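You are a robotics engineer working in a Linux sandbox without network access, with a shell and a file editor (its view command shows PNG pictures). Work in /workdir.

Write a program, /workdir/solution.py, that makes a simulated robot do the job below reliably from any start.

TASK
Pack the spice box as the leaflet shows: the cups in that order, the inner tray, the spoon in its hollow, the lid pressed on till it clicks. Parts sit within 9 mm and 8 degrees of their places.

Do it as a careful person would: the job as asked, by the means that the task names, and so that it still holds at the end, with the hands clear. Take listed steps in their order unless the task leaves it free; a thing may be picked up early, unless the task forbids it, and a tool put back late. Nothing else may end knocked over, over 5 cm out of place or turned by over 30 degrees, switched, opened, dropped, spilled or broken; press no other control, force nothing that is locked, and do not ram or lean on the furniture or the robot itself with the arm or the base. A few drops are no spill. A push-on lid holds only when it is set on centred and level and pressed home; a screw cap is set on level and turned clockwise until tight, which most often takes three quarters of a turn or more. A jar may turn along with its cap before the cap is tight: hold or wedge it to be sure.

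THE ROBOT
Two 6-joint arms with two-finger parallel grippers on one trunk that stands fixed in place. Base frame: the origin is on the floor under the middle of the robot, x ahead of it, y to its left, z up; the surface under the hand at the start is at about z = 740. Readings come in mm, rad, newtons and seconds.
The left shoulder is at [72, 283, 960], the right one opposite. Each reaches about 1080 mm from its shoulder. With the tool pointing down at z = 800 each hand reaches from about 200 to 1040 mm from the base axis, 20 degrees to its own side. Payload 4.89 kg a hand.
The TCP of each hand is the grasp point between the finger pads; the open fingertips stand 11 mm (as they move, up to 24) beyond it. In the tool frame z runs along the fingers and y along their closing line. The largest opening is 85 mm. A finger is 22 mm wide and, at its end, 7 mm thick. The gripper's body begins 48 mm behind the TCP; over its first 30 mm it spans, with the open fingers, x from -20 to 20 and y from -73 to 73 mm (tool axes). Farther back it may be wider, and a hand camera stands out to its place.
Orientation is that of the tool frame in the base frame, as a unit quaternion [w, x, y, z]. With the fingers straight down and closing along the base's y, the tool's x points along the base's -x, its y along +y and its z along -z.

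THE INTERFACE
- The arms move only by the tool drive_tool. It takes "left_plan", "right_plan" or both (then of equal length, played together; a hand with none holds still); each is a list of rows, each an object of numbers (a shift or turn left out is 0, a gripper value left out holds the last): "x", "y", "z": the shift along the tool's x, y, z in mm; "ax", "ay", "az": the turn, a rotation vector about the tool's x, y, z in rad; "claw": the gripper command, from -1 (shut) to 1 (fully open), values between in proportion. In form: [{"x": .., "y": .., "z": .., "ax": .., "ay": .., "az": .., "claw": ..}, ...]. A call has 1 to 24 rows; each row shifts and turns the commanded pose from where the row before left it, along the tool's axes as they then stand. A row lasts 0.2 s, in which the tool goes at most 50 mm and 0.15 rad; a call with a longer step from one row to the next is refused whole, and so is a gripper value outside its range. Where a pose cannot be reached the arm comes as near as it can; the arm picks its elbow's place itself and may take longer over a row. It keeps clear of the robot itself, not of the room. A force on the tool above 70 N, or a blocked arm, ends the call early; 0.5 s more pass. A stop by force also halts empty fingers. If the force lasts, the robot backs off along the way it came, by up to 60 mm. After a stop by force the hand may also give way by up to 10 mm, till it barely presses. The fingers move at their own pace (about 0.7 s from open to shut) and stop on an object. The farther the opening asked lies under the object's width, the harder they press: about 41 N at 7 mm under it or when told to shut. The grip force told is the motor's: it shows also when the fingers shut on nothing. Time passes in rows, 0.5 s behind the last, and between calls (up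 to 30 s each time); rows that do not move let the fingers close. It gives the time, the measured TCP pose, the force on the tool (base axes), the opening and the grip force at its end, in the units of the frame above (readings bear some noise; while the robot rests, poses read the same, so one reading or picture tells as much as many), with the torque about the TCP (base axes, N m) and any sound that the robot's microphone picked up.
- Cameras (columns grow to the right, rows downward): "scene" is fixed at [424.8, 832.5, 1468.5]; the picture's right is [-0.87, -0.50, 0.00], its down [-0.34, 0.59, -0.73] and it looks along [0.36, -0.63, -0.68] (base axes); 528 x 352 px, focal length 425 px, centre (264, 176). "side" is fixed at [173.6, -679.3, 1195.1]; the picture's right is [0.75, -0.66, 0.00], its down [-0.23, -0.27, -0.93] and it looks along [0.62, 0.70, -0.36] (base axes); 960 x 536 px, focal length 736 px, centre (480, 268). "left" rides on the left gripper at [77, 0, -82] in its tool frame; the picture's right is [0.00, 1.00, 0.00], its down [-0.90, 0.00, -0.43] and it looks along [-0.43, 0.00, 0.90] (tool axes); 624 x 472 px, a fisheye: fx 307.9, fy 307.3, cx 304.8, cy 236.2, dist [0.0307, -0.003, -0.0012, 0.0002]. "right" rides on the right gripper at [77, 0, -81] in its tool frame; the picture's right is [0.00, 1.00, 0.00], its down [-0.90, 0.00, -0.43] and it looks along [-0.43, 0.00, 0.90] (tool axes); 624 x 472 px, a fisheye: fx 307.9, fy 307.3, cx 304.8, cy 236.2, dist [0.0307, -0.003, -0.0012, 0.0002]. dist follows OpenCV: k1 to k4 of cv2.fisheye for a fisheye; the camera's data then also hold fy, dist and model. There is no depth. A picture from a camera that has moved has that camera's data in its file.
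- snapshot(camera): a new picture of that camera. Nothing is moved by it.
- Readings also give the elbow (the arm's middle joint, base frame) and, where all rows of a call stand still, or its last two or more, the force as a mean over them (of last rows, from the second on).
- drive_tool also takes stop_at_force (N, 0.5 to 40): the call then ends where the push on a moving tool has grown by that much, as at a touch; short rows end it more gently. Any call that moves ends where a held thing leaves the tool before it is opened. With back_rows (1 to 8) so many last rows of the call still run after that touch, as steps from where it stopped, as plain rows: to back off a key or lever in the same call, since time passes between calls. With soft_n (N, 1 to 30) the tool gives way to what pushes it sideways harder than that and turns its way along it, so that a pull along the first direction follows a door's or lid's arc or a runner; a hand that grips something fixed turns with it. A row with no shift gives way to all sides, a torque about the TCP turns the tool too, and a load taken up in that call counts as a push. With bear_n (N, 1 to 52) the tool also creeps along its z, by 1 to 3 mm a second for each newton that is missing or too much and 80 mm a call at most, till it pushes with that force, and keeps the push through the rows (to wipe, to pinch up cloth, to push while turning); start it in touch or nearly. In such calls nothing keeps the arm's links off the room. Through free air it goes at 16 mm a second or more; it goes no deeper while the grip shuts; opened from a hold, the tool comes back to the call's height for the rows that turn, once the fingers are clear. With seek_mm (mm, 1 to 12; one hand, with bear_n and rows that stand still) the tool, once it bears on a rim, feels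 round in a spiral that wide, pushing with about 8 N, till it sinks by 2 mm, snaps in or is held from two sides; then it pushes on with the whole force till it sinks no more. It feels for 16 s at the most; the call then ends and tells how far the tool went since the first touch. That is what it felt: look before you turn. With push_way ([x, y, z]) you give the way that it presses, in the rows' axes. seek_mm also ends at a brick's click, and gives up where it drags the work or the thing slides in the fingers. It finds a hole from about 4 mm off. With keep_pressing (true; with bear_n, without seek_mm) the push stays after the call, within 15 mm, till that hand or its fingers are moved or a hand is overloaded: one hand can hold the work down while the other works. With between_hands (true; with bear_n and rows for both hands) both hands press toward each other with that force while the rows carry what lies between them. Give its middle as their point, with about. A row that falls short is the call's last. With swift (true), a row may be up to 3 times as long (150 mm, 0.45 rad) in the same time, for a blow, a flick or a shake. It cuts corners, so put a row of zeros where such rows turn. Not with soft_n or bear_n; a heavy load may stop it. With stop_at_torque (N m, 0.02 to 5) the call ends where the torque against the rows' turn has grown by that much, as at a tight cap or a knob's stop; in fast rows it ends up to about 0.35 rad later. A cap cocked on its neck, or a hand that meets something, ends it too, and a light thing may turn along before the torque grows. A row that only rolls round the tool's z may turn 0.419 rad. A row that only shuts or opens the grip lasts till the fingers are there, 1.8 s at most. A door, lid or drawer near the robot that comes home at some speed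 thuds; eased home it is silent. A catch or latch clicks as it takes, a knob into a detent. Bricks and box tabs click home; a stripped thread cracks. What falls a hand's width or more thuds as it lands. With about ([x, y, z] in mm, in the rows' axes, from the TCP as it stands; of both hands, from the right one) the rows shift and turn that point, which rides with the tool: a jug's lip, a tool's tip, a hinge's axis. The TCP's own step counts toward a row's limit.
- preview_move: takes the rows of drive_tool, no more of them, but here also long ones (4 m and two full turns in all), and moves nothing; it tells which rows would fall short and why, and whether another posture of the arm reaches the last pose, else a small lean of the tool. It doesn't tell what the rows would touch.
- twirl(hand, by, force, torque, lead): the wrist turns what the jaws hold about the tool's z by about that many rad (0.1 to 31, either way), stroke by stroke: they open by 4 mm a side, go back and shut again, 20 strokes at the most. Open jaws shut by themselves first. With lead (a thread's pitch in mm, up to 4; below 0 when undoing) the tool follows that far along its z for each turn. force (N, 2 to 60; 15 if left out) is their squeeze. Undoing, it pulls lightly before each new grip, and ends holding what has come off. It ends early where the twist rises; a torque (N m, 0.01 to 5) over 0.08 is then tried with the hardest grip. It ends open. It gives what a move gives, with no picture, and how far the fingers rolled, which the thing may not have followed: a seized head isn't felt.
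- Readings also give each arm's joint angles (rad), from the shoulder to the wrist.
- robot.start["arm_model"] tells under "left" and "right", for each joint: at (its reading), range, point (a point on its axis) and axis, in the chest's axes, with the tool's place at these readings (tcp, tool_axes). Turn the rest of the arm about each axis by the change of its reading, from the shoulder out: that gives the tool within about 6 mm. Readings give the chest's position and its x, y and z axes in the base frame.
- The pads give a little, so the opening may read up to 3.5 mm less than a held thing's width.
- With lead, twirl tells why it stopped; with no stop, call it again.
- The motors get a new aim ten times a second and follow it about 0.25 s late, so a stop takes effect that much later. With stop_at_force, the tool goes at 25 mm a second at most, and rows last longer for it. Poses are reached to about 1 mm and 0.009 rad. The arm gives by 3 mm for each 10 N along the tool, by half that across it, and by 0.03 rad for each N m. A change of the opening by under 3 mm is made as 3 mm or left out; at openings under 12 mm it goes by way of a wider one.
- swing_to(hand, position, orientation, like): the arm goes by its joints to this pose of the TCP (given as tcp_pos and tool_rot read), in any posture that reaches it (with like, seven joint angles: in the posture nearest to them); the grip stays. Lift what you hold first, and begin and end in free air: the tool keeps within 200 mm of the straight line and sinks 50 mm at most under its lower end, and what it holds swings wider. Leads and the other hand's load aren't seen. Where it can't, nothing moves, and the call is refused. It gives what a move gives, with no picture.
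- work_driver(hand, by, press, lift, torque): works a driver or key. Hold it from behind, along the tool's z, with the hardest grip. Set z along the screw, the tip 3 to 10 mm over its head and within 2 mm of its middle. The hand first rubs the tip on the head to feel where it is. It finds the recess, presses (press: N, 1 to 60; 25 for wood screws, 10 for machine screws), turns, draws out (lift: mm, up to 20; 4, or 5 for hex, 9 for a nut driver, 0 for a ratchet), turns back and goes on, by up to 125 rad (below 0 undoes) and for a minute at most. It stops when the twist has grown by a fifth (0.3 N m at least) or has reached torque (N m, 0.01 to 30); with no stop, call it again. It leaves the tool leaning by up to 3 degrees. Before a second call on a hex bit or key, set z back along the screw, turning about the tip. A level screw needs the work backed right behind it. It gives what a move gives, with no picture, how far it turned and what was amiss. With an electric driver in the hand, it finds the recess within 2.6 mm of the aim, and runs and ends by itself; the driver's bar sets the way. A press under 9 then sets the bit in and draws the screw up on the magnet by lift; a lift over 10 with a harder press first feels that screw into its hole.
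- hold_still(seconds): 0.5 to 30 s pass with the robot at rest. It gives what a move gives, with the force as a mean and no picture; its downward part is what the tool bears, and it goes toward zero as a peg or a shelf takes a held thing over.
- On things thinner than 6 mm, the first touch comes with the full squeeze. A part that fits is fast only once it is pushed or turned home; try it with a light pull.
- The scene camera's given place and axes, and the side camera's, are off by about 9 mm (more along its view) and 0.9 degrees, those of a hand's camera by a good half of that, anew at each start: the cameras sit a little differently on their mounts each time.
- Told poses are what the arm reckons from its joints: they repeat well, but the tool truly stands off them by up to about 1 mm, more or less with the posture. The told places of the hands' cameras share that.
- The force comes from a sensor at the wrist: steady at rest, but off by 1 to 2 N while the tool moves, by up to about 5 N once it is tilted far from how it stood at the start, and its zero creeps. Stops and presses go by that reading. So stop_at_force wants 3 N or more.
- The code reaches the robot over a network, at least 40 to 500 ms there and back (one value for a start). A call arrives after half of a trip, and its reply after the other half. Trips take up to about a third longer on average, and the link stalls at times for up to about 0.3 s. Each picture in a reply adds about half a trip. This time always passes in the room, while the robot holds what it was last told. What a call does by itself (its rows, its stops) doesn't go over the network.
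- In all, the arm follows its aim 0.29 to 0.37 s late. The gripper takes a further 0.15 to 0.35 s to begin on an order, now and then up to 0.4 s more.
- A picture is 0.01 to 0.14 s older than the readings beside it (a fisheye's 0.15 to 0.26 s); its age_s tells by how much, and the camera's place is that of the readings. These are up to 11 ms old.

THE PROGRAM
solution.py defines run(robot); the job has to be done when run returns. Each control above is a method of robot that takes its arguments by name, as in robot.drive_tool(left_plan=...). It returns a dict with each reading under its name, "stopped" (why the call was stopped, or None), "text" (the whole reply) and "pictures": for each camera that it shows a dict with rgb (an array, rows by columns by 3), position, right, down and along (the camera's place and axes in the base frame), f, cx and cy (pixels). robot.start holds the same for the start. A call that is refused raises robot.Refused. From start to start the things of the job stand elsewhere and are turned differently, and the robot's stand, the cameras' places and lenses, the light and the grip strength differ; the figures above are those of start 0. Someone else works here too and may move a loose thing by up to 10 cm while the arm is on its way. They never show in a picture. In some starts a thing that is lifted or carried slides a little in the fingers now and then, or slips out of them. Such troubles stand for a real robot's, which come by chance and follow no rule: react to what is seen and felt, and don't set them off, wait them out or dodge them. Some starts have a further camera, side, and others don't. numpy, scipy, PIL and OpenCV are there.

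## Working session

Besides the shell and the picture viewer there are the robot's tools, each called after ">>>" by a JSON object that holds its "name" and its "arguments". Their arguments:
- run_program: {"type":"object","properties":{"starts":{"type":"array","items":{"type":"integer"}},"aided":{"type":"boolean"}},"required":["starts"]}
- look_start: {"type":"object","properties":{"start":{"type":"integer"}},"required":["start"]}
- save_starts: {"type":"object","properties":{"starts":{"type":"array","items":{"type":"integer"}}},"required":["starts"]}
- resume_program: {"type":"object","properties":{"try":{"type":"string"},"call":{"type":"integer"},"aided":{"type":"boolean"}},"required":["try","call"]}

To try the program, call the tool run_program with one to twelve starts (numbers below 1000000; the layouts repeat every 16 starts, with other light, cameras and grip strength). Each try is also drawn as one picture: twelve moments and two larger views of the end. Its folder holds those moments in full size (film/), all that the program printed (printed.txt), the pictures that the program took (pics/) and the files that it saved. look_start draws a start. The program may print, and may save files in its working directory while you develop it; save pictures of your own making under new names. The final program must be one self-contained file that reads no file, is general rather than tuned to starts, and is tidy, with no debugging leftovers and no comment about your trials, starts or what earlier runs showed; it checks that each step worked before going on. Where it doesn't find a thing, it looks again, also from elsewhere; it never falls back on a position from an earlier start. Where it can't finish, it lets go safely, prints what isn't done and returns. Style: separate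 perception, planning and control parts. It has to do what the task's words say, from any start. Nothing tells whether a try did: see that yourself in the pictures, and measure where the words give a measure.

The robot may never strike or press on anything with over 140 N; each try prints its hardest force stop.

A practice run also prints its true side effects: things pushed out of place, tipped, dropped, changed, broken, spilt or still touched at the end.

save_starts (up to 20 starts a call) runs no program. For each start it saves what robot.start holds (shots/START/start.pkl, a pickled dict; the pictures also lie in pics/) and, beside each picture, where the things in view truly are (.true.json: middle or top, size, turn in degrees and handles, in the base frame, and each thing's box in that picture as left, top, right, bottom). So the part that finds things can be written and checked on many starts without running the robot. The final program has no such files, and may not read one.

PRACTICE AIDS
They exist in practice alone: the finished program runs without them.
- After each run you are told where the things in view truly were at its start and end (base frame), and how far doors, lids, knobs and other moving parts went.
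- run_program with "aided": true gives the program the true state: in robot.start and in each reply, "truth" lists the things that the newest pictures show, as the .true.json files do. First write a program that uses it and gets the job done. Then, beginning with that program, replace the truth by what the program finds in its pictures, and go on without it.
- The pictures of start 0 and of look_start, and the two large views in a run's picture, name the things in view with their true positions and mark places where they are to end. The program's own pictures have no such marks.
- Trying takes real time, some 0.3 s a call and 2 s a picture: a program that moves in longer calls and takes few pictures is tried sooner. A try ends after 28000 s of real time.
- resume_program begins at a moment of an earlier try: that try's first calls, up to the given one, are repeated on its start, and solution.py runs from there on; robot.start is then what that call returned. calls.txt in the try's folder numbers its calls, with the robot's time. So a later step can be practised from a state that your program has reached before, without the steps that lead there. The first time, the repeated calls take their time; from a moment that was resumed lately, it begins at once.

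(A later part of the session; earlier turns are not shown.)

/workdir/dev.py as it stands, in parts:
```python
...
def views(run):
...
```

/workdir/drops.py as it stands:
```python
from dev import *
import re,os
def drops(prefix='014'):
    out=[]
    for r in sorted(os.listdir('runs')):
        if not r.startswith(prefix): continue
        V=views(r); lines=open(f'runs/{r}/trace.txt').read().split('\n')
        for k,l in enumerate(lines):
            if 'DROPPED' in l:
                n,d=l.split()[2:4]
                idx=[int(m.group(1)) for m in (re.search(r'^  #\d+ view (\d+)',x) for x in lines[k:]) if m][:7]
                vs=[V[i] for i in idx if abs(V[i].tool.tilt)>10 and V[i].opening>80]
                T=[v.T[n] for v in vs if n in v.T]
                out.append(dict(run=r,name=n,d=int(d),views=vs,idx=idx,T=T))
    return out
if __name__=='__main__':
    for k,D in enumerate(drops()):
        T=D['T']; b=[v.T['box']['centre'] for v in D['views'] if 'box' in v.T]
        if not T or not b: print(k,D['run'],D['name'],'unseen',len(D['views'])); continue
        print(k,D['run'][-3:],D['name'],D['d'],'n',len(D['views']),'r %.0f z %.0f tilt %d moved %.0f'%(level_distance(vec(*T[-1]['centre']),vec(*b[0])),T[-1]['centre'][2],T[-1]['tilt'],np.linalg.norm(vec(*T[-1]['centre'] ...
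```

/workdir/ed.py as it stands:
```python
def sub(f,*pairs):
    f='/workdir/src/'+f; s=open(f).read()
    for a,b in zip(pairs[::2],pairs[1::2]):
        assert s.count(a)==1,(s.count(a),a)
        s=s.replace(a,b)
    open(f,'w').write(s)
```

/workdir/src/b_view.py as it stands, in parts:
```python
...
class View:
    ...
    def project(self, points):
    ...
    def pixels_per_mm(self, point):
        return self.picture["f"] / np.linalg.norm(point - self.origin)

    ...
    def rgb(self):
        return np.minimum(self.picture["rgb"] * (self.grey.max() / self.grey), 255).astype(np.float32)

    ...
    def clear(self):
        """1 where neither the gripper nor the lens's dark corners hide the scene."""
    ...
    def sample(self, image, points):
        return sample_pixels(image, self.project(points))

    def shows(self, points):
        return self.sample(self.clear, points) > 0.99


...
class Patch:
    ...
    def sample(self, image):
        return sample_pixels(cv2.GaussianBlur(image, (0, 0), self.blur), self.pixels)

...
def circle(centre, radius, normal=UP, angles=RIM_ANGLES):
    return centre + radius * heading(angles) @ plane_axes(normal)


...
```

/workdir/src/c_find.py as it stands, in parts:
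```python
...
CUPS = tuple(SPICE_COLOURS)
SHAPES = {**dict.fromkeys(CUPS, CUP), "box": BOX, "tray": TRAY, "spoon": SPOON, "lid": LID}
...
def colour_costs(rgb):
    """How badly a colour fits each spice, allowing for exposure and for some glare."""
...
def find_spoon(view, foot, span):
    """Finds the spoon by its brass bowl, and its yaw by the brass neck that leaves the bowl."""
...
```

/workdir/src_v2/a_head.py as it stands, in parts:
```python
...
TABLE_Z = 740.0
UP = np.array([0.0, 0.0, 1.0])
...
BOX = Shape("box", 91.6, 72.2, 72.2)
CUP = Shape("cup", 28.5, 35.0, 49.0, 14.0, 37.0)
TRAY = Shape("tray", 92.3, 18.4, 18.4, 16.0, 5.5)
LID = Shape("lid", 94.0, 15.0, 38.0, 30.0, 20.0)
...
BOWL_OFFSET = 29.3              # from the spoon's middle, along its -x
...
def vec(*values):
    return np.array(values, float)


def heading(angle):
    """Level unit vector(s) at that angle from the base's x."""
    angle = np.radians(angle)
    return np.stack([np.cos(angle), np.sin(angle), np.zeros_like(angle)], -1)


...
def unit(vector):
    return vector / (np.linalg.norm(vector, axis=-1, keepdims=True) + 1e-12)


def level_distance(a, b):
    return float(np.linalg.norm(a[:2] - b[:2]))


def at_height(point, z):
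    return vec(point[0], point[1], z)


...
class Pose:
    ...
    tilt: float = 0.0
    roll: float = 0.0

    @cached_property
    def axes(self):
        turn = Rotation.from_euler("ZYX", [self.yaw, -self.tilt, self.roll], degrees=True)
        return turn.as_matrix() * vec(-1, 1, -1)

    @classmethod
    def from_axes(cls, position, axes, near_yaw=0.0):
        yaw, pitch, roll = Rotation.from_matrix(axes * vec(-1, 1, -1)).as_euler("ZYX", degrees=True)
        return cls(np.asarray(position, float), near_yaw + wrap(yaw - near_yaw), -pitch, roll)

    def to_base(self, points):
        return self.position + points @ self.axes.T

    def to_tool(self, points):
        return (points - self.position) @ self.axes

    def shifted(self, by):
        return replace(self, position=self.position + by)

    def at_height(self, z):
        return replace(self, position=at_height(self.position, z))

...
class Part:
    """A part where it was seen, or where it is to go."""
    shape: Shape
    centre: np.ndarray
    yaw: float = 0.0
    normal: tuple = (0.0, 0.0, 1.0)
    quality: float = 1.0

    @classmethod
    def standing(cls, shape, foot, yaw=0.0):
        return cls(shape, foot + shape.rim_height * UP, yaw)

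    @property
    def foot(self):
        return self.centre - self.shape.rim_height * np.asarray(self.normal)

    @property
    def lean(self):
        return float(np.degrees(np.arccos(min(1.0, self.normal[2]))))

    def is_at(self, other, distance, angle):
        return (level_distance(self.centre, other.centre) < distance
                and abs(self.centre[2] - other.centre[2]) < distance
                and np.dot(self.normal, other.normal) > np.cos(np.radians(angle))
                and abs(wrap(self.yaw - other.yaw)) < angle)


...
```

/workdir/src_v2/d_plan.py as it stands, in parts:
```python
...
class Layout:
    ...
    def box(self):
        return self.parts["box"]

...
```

View /workdir/v/a.png

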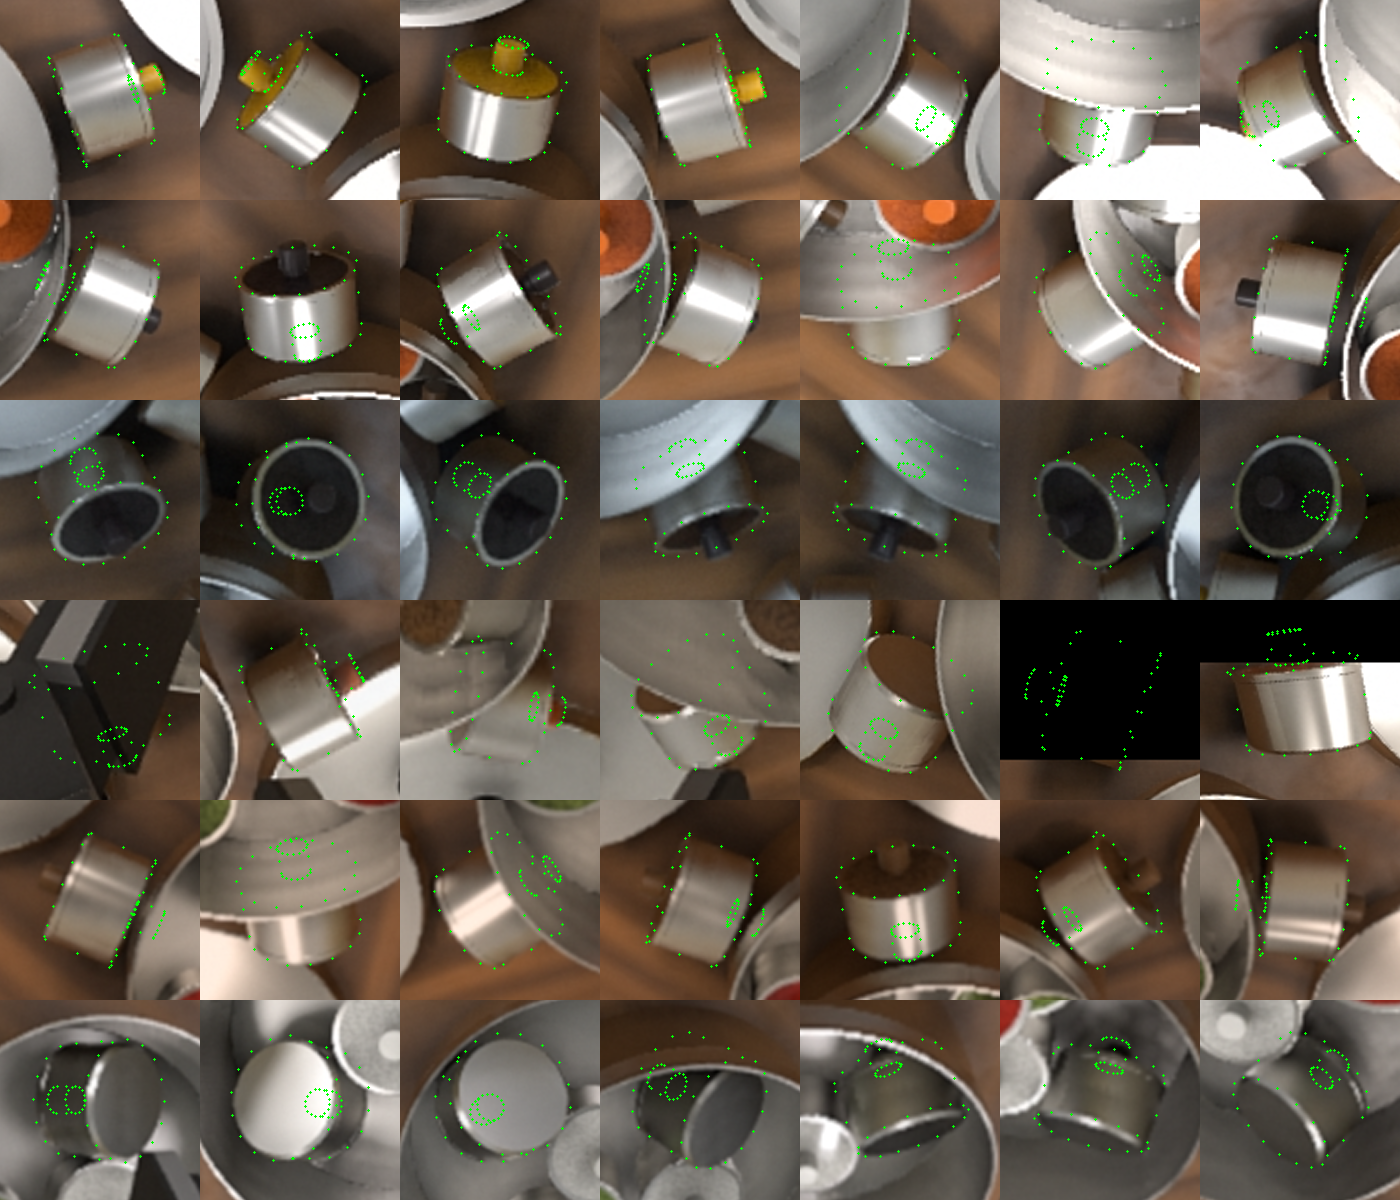

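```bash
cd /workdir && cat > src/c_tumble.py <<'E'
# ---- Parts that have fallen ------------------------------------------------------------

EDGE_WAYS = 12
HALF_RING = heading(np.linspace(0, 180, 9)) / np.cos(np.pi / 16)
DRUM_OUTLINE = np.concatenate([HALF_RING + UP, HALF_RING[-1:], HALF_RING[::-1] - UP, HALF_RING[:1],
                               HALF_RING * vec(1, -1, 0) + UP])
DRUMS = {CUP: (27.3, 34.0), TRAY: (92.0, 2.0), LID: (94.0, 2.0)}    # radius; depth under the rim


def edge_map(view, box):
    """For each pixel and direction, how plainly an edge runs there; the box's rim is left out."""
    image = np.log(cv2.GaussianBlur(view.rgb, (0, 0), 0.8) + 15)
    slope = (cv2.Sobel(image, -1, 1, 0) + 1j * cv2.Sobel(image, -1, 0, 1)) / 8
    slope = np.take_along_axis(slope, abs(slope).argmax(2)[..., None], 2)
    ways = (np.arange(EDGE_WAYS) + 0.5) * np.pi / EDGE_WAYS
    edges = np.sin(np.angle(slope) - ways) ** 16 * abs(slope) ** 2 / (abs(slope) ** 2 + 0.04 ** 2)
    rim = view.project(circle(box.centre, BOX.radius)).round().astype(np.int32)
    return (edges * cv2.polylines(view.clear.copy(), [rim], True, 0.3, 5)[..., None]).astype(np.float32)


def drum_support(view, edges, middles, axes, radius, depth):
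    """How much of the visible outline of each cylinder runs along edges."""
    sight = view.origin - middles
    axes = axes * np.sign(np.sum(axes * sight, 1))[:, None]
    side = unit(np.cross(axes, sight))
    frames = np.stack([radius * side, radius * np.cross(side, axes), depth / 2 * axes], 1)
    pixels = view.project(middles[:, None] + DRUM_OUTLINE @ frames)
    across, down = np.diff(pixels, axis=1).T
    way = np.floor(np.arctan2(down, across) * EDGE_WAYS / np.pi).astype(int) % EDGE_WAYS
    column, row = np.clip((pixels[:, 1:] + pixels[:, :-1] + 1) / 2, 0, vec(*edges.shape[1::-1]) - 1).astype(int).T
    return edges[row, column, way].mean(0)


def drum_guesses(shape, near, span, box):
    """A grid of middles and axes: resting on the table, or higher up where the box is."""
    step, count, steepest = (9, 50, 90) if shape is CUP else (14, 70, 50)
    z = np.linspace(1, np.cos(np.radians(steepest)), count)[:, None]
    axes = heading(137.5 * np.arange(count)) * np.sqrt(1 - z ** 2) + z * UP
    line = np.arange(-span, span + 1, step)
    feet = at_height(near, TABLE_Z + 2) + vec(*product(line, line, np.arange(0, 80, step)))
    feet = [foot for foot in feet if level_distance(foot, near) < span and
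            (foot[2] < TABLE_Z + 3 or level_distance(foot, box.centre) < BOX.radius + 10)]
    middles = np.array([Part.resting(shape, np.zeros(3), axis).centre for axis in axes]) - DRUMS[shape][1] / 2 * axes
    return (np.array(feet)[:, None] + middles).reshape(-1, 3), np.tile(axes, (len(feet), 1))


def find_drum(views, maps, shape, guesses, taken):
    """The middle, axis and support of the cylinder that the views bear out best. The best guesses
    are varied again and again, less each time, and must lie ever closer to edges."""
    (middles, axes), chance = guesses, np.random.default_rng(0)
    for play, keep in zip((1, 0.65, 0.4, 0.25, 0.13, 0.07, 0.03), (2000, 1000, 300, 100, 30, 10, 1)):
        play *= np.sqrt(shape.radius)
        free = np.all([np.linalg.norm(middles - spot, axis=1) > 35 for spot in taken], 0)
        middles, axes, supports = middles[free], axes[free], []
        for view, edges in zip(views, maps):
            size = 2 * round(play * view.pixels_per_mm(middles.mean(0))) + 1
            edges = cv2.dilate(edges, cv2.getStructuringElement(cv2.MORPH_ELLIPSE, (size, size)))
            supports.append(np.concatenate([
                drum_support(view, edges, middles[first:first + 3000], axes[first:first + 3000], *DRUMS[shape])
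                for first in range(0, len(axes), 3000)]))
        support = np.sort(supports, 0)[-5:].mean(0)
        best = np.argsort(-support)[:keep]
        change = chance.normal(0, 0.6 * play, (2, 25, len(best), 3))
        change[:, 0] = 0
        middles = (middles[best] + change[0]).reshape(-1, 3)
        axes = unit(axes[best] + change[1] / shape.radius).reshape(-1, 3)
    return middles[0], axes[0], support.max()


def knob_evidence(views, maps, name, cup):
    """How well the views that face the cup's top show a knob of its colour there."""
    depth, normal = CUP.top_height - CUP.rim_height, vec(*cup.normal)
    knob, evidence = cup.centre + depth / 2 * normal, [0.6]
    for view, edges in zip(views, maps):
        if normal @ unit(view.origin - knob) > -0.1 and view.shows(knob):
            costs = colour_costs(view.sample(view.rgb, knob))
            evidence.append((CUPS[costs.argmin()] == name) + 2 * drum_support(
                view, cv2.dilate(edges, None), knob[None], normal[None], CUP.grip_width / 2, depth)[0])
    return np.mean(evidence)


def find_fallen(views, name, near, span, box, cups):
    """A round part that may lean or lie any way, from views all round it. cups stand elsewhere."""
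    shape, maps = SHAPES[name], [edge_map(view, box) for view in views]
    taken = [np.zeros(3)] + [(cup.centre + cup.foot) / 2 for cup in cups if shape is CUP]
    middle, axis, support = find_drum(views, maps, shape, drum_guesses(shape, near, span, box), taken)
    ends = [Part(shape, middle + DRUMS[shape][1] / 2 * normal, 0.0, tuple(normal), support) for normal in (axis, -axis)]
    if shape is CUP:
        global DBG
        DBG = sorted(knob_evidence(views, maps, name, cup) for cup in ends)
        return max(ends, key=lambda cup: knob_evidence(views, maps, name, cup))
    return ends[0]


E
python3 - <<'E'
from ed import sub
sub('a_head.py','''    @property
    def foot(self):''','''    @classmethod
    def resting(cls, shape, spot, normal):
        """The part with its middle over the spot and its lowest point at the spot's height."""
        lift = shape.radius * np.hypot(*normal[:2]) + shape.rim_height / 2 * abs(normal[2])
        return cls(shape, spot + lift * UP + shape.rim_height / 2 * vec(*normal), 0.0, tuple(normal))

    @property
    def foot(self):''')
E
mv src/c_tumble.py src/c_g_fallen.py
cat > tum2.py <<'E'
from drops import *
import dev
from multiprocessing import Pool
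def job(k):
    D=Ds[k]; T={}
    for v in D['views']: T.update(v.T)
    t=T[D['name']]; c=vec(*t['centre']); box=Part(BOX,at_height(T['box']['centre'],812.2))
    others=[Part(CUP,vec(*T[n]['centre'])+10.5*UP) for n in CUPS if n in T and n!=D['name']]
    t0=time.time()
    p=find_fallen(D['views'],D['name'],c+vec(30,-40,0),170,box,others)
    pickle.dump((p.centre,p.normal),open('/tmp/fit%d.pkl'%k,'wb'))
    N=vec(*p.normal); e=p.foot+p.shape.top_height/2*N-c
    r='%d %s tilt %d: err %.1f axial %.1f lean %.0f score %.2f %s %.0fs'%(k,D['name'],t['tilt'],np.linalg.norm(e),e@N,p.lean,p.quality,np.array(getattr(dev,'DBG',0)),time.time()-t0)
    if p.shape is CUP and NEG:
        q=find_fallen(D['views'],D['name'],c+vec(30,-40,0),170,box,others+[p]); r+=' rival %.2f'%q.quality
    return r
if __name__=='__main__':
    Ds=drops(); NEG=1
    ks=eval('['+sys.argv[1]+']') if len(sys.argv)>1 else [k for k,D in enumerate(Ds) if D['name']!='spoon' and (D['T'][-1]['tilt']>5 or D['T'][-1]['centre'][2]>800)]
    with Pool(2) as p:
        for r in p.imap(job,ks): print(r,flush=True)
E
export OMP_NUM_THREADS=1 OPENBLAS_NUM_THREADS=1; timeout 570 python3 tum2.py
```

```text
0 red tilt 81: err 0.9 axial -0.7 lean 83 score 0.48 [0.47 1.15] 7s rival 0.31
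1 yellow tilt 90: err 0.5 axial 0.4 lean 89 score 0.61 [0.47 2.04] 10s rival 0.33
2 brown tilt 90: err 1.8 axial -0.5 lean 89 score 0.54 [0.49 2.03] 7s rival 0.32
4 black tilt 90: err 0.6 axial 0.2 lean 90 score 0.59 [1.19 1.42] 7s rival 0.38
6 tray tilt 19: err 1.1 axial 0.9 lean 19 score 0.79 [0.48 0.6 ] 6s
7 red tilt 90: err 0.7 axial -0.1 lean 90 score 0.57 [0.51 1.69] 8s rival 0.31
8 yellow tilt 90: err 0.8 axial 0.3 lean 91 score 0.64 [0.53 1.99] 8s rival 0.31
9 brown tilt 147: err 12.7 axial 12.7 lean 31 score 0.65 [0.6  0.89] 6s rival 0.21
10 orange tilt 90: err 0.6 axial 0.5 lean 90 score 0.47 [0.62 2.  ] 5s rival 0.30
11 black tilt 41: err 2.0 axial -0.6 lean 43 score 0.69 [0.6  1.81] 7s rival 0.31
13 tray tilt 14: err 0.3 axial -0.1 lean 14 score 0.73 [0.22 0.71] 7s
15 brown tilt 69: err 0.7 axial -0.2 lean 70 score 0.50 [1.2  2.03] 7s rival 0.31
16 orange tilt 90: err 2.1 axial -0.3 lean 92 score 0.48 [0.73 1.65] 8s rival 0.35
19 lid tilt 11: err 0.8 axial 0.7 lean 10 score 0.72 [0.6  0.75] 7s
21 brown tilt 57: err 1.8 axial 0.2 lean 59 score 0.58 [1.39 1.88] 8s rival 0.27
22 orange tilt 90: err 1.9 axial 0.7 lean 87 score 0.33 [0.28 0.91] 6s rival 0.24
25 green tilt 90: err 1.9 axial -0.2 lean 91 score 0.51 [0.63 1.63] 8s rival 0.27
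26 red tilt 90: err 1.5 axial -0.3 lean 91 score 0.51 [0.65 2.05] 7s rival 0.31
27 yellow tilt 63: err 1.5 axial -0.2 lean 64 score 0.57 [0.55 1.96] 8s rival 0.29
28 brown tilt 90: err 2.4 axial -1.5 lean 93 score 0.46 [0.57 1.29] 8s rival 0.36
29 orange tilt 90: err 1.1 axial 1.0 lean 89 score 0.55 [0.46 1.96] 6s rival 0.32
32 tray tilt 27: err 0.8 axial -0.0 lean 26 score 0.71 [0.59 0.74] 6s
34 red tilt 0: err 2.8 axial -2.4 lean 3 score 0.65 [0.6  1.83] 7s rival 0.31
35 yellow tilt 90: err 1.0 axial 0.9 lean 89 score 0.61 [0.49 1.9 ] 8s rival 0.30
36 brown tilt 147: err 1.6 axial 1.5 lean 148 score 0.55 [0.3 0.6] 7s rival 0.29
37 orange tilt 0: err 1.5 axial -0.4 lean 4 score 0.69 [0.6  1.79] 7s rival 0.29
38 black tilt 75: err 2.2 axial -0.8 lean 76 score 0.52 [0.34 1.94] 8s rival 0.30
40 tray tilt 28: err 0.4 axial 0.4 lean 28 score 0.72 [0.47 0.6 ] 6s
41 green tilt 90: err 1.4 axial -1.1 lean 92 score 0.51 [0.56 1.63] 8s rival 0.26
42 red tilt 21: err 0.8 axial -0.5 lean 24 score 0.64 [0.6  2.16] 8s rival 0.35
44 brown tilt 24: err 3.6 axial -3.0 lean 28 score 0.64 [0.6  1.76] 7s rival 0.31
45 orange tilt 90: err 1.1 axial -0.5 lean 91 score 0.54 [0.38 1.92] 6s rival 0.33
48 tray tilt 0: err 0.7 axial -0.2 lean 1 score 0.74 [0.49 0.6 ] 7s
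50 brown tilt 90: err 0.6 axial -0.3 lean 91 score 0.64 [0.56 1.77] 6s rival 0.33
51 black tilt 90: err 1.1 axial -0.9 lean 92 score 0.50 [0.76 1.68] 8s rival 0.32
53 tray tilt 28: err 1.0 axial 0.7 lean 28 score 0.70 [0.39 0.6 ] 7s
```

```bash
cd /workdir && cat > t10.py <<'E'
from drops import *
from multiprocessing import Pool
def feats(v,s):
    b=s.centre-BOWL_OFFSET*heading(s.yaw)
    best=0
    y=v.rgb[...,1]-v.rgb[...,2]*0.55-0.45*v.rgb[...,0]
    ring=np.max([v.sample(y,circle(b,r)) for r in (9,10,11,12)],0)
    mid=np.max([v.sample(y,circle(b,r)) for r in (3,4,5,6,7)],0)
    ring2=np.max([v.sample(v.brass,circle(b,r)) for r in (9,10,11,12)],0)
    mid2=np.max([v.sample(v.brass,circle(b,r)) for r in (3,4,5,6,7)],0)
    return np.median(ring)/np.median(mid),np.percentile(ring,25)/np.percentile(mid,25),np.percentile(ring2,25)/np.percentile(mid2,25)
def job(run):
    out=[]
    for i,v in enumerate(views(run)):
        t=v.T.get('spoon')
        if not t or t['centre'][2]>747 and not 802<t['centre'][2]<806: continue
        c=vec(*t['centre']); d=np.linalg.norm(v.origin-c); ang=np.degrees(np.arccos((v.origin-c)[2]/d))
        if d>380 or ang>40 or not v.shows(circle(c,42)).all(): continue
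        s=find_spoon(v,at_height(c,c[2]-5),30)
        out.append((run,i,t['tilt'],d,ang,s and feats(v,s)))
    return out
runs=[r for r in sorted(os.listdir('runs')) if r[:3] in('010','013','014')]
with Pool(2) as p: R=sum(p.map(job,runs),[])
for r in R:
    if r[2]>90: print(r[0],r[1],r[2],round(r[3]),round(r[4]),r[5] and np.array(r[5]))
U=np.array([r[5] for r in R if r[2]<10 and r[5]]); print(len(U),sum(1 for r in R if r[2]<10),np.percentile(U,[0,1,5,50],axis=0))
E
export OMP_NUM_THREADS=1 OPENBLAS_NUM_THREADS=1; python3 t10.py
```

```text
014_start112 78 180 286 19 [0.17 0.1  0.22]
014_start112 79 180 284 17 [0.23 0.12 0.23]
014_start112 80 180 325 33 [0.29 0.2  0.43]
014_start112 83 180 320 32 [0.22 0.18 0.55]
014_start112 84 180 297 38 [0.43 0.21 0.43]
014_start112 88 180 320 32 [0.33 0.19 0.42]
014_start112 92 180 309 29 [0.09 0.05 0.14]
014_start114 68 180 323 14 [0.24 0.14 0.28]
014_start114 69 180 288 19 [0.11 0.05 0.12]
014_start114 70 180 306 27 [0.25 0.18 0.37]
014_start114 71 180 335 36 [0.38 0.22 0.43]
014_start114 72 180 347 38 [0.33 0.22 0.41]
014_start114 73 180 332 35 [0.36 0.31 0.52]
014_start114 74 180 304 26 [0.12 0.05 0.18]
014_start114 79 180 314 30 [0.28 0.19 0.38]
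014_start215 63 180 326 21 [0.11 0.01 0.06]
014_start215 64 180 313 34 [0.24 0.1  0.18]
014_start215 65 180 272 17 [0.16 0.07 0.21]
014_start215 66 180 276 20 [0.27 0.2  0.42]
014_start215 67 180 319 35 [0.36 0.29 0.49]
014_start215 70 180 241 22 [0.2  0.06 0.2 ]
014_start215 72 180 324 21 None
014_start215 73 180 303 31 None
014_start215 74 180 268 14 None
014_start215 75 180 283 23 None
014_start215 76 180 329 38 [0.34 0.28 0.34]
117 183 [[0.31 0.12 0.12]
 [0.39 0.21 0.19]
 [0.48 0.48 0.52]
 [0.63 0.67 0.71]]
```

```bash
cd /workdir && sed -i 's/^    if r\[2\]>90: print.*/    if r[2]<10 and (not r[5] or r[5][1]<0.45): print(r[0][:3]+r[0][-3:],r[1],round(r[3]),round(r[4]),r[5] and round(r[5][1],2),end=" | ")/' t10.py; export OMP_NUM_THREADS=1 OPENBLAS_NUM_THREADS=1; python3 t10.py
```

```text
010101 83 165 10 None | 010101 84 137 13 None | 010101 85 163 5 None | 010103 78 180 15 None | 010103 79 151 17 None | 010103 80 175 9 None | 010104 78 186 13 None | 010104 79 159 15 None | 010104 80 185 13 None | 010106 78 165 10 None | 010106 79 138 11 None | 010106 80 162 2 None | 010107 78 175 13 None | 010107 79 147 15 None | 010107 80 171 8 None | 010108 91 186 11 None | 010108 92 159 14 None | 010108 93 183 6 None | 010109 78 184 12 None | 010109 79 155 14 None | 010109 80 182 11 None | 010110 91 175 14 None | 010110 92 147 16 None | 010110 93 171 8 None | 013204 82 165 10 None | 013204 83 137 11 None | 013204 84 162 3 None | 013205 82 174 11 None | 013205 83 146 14 None | 013205 84 172 11 None | 013206 95 170 13 None | 013206 96 142 15 None | 013206 97 166 6 None | 013207 78 188 14 None | 013207 79 161 16 None | 013207 80 183 7 None | 013208 78 189 14 None | 013208 79 162 16 None | 013208 80 187 13 None | 013209 125 176 11 None | 013209 126 147 14 None | 013209 127 171 6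 None | 013210 78 180 16 None | 013210 79 152 19 None | 013210 80 177 13 None | 013211 82 187 12 None | 013211 83 159 13 None | 013211 84 183 4 None | 013212 3 380 12 0.45 | 013212 87 179 12 None | 013212 88 151 15 None | 013212 89 175 5 None | 013214 83 169 13 None | 013214 84 142 15 None | 013214 85 165 5 None | 013215 83 171 12 None | 013215 84 142 14 None | 013215 85 167 6 None | 014113 86 347 24 0.12 | 014116 3 373 11 0.44 | 014117 85 313 31 None | 014117 86 340 38 None | 014117 87 343 39 0.16 | 014117 90 310 7 None | 014117 91 301 27 None | 014117 92 305 29 None | 014117 93 311 31 None | 014117 94 314 32 None | 014117 95 310 31 None | 014117 96 305 29 None | 117 183 [[0.31 0.12 0.12]
 [0.39 0.21 0.19]
 [0.48 0.48 0.52]
 [0.63 0.67 0.71]]
```

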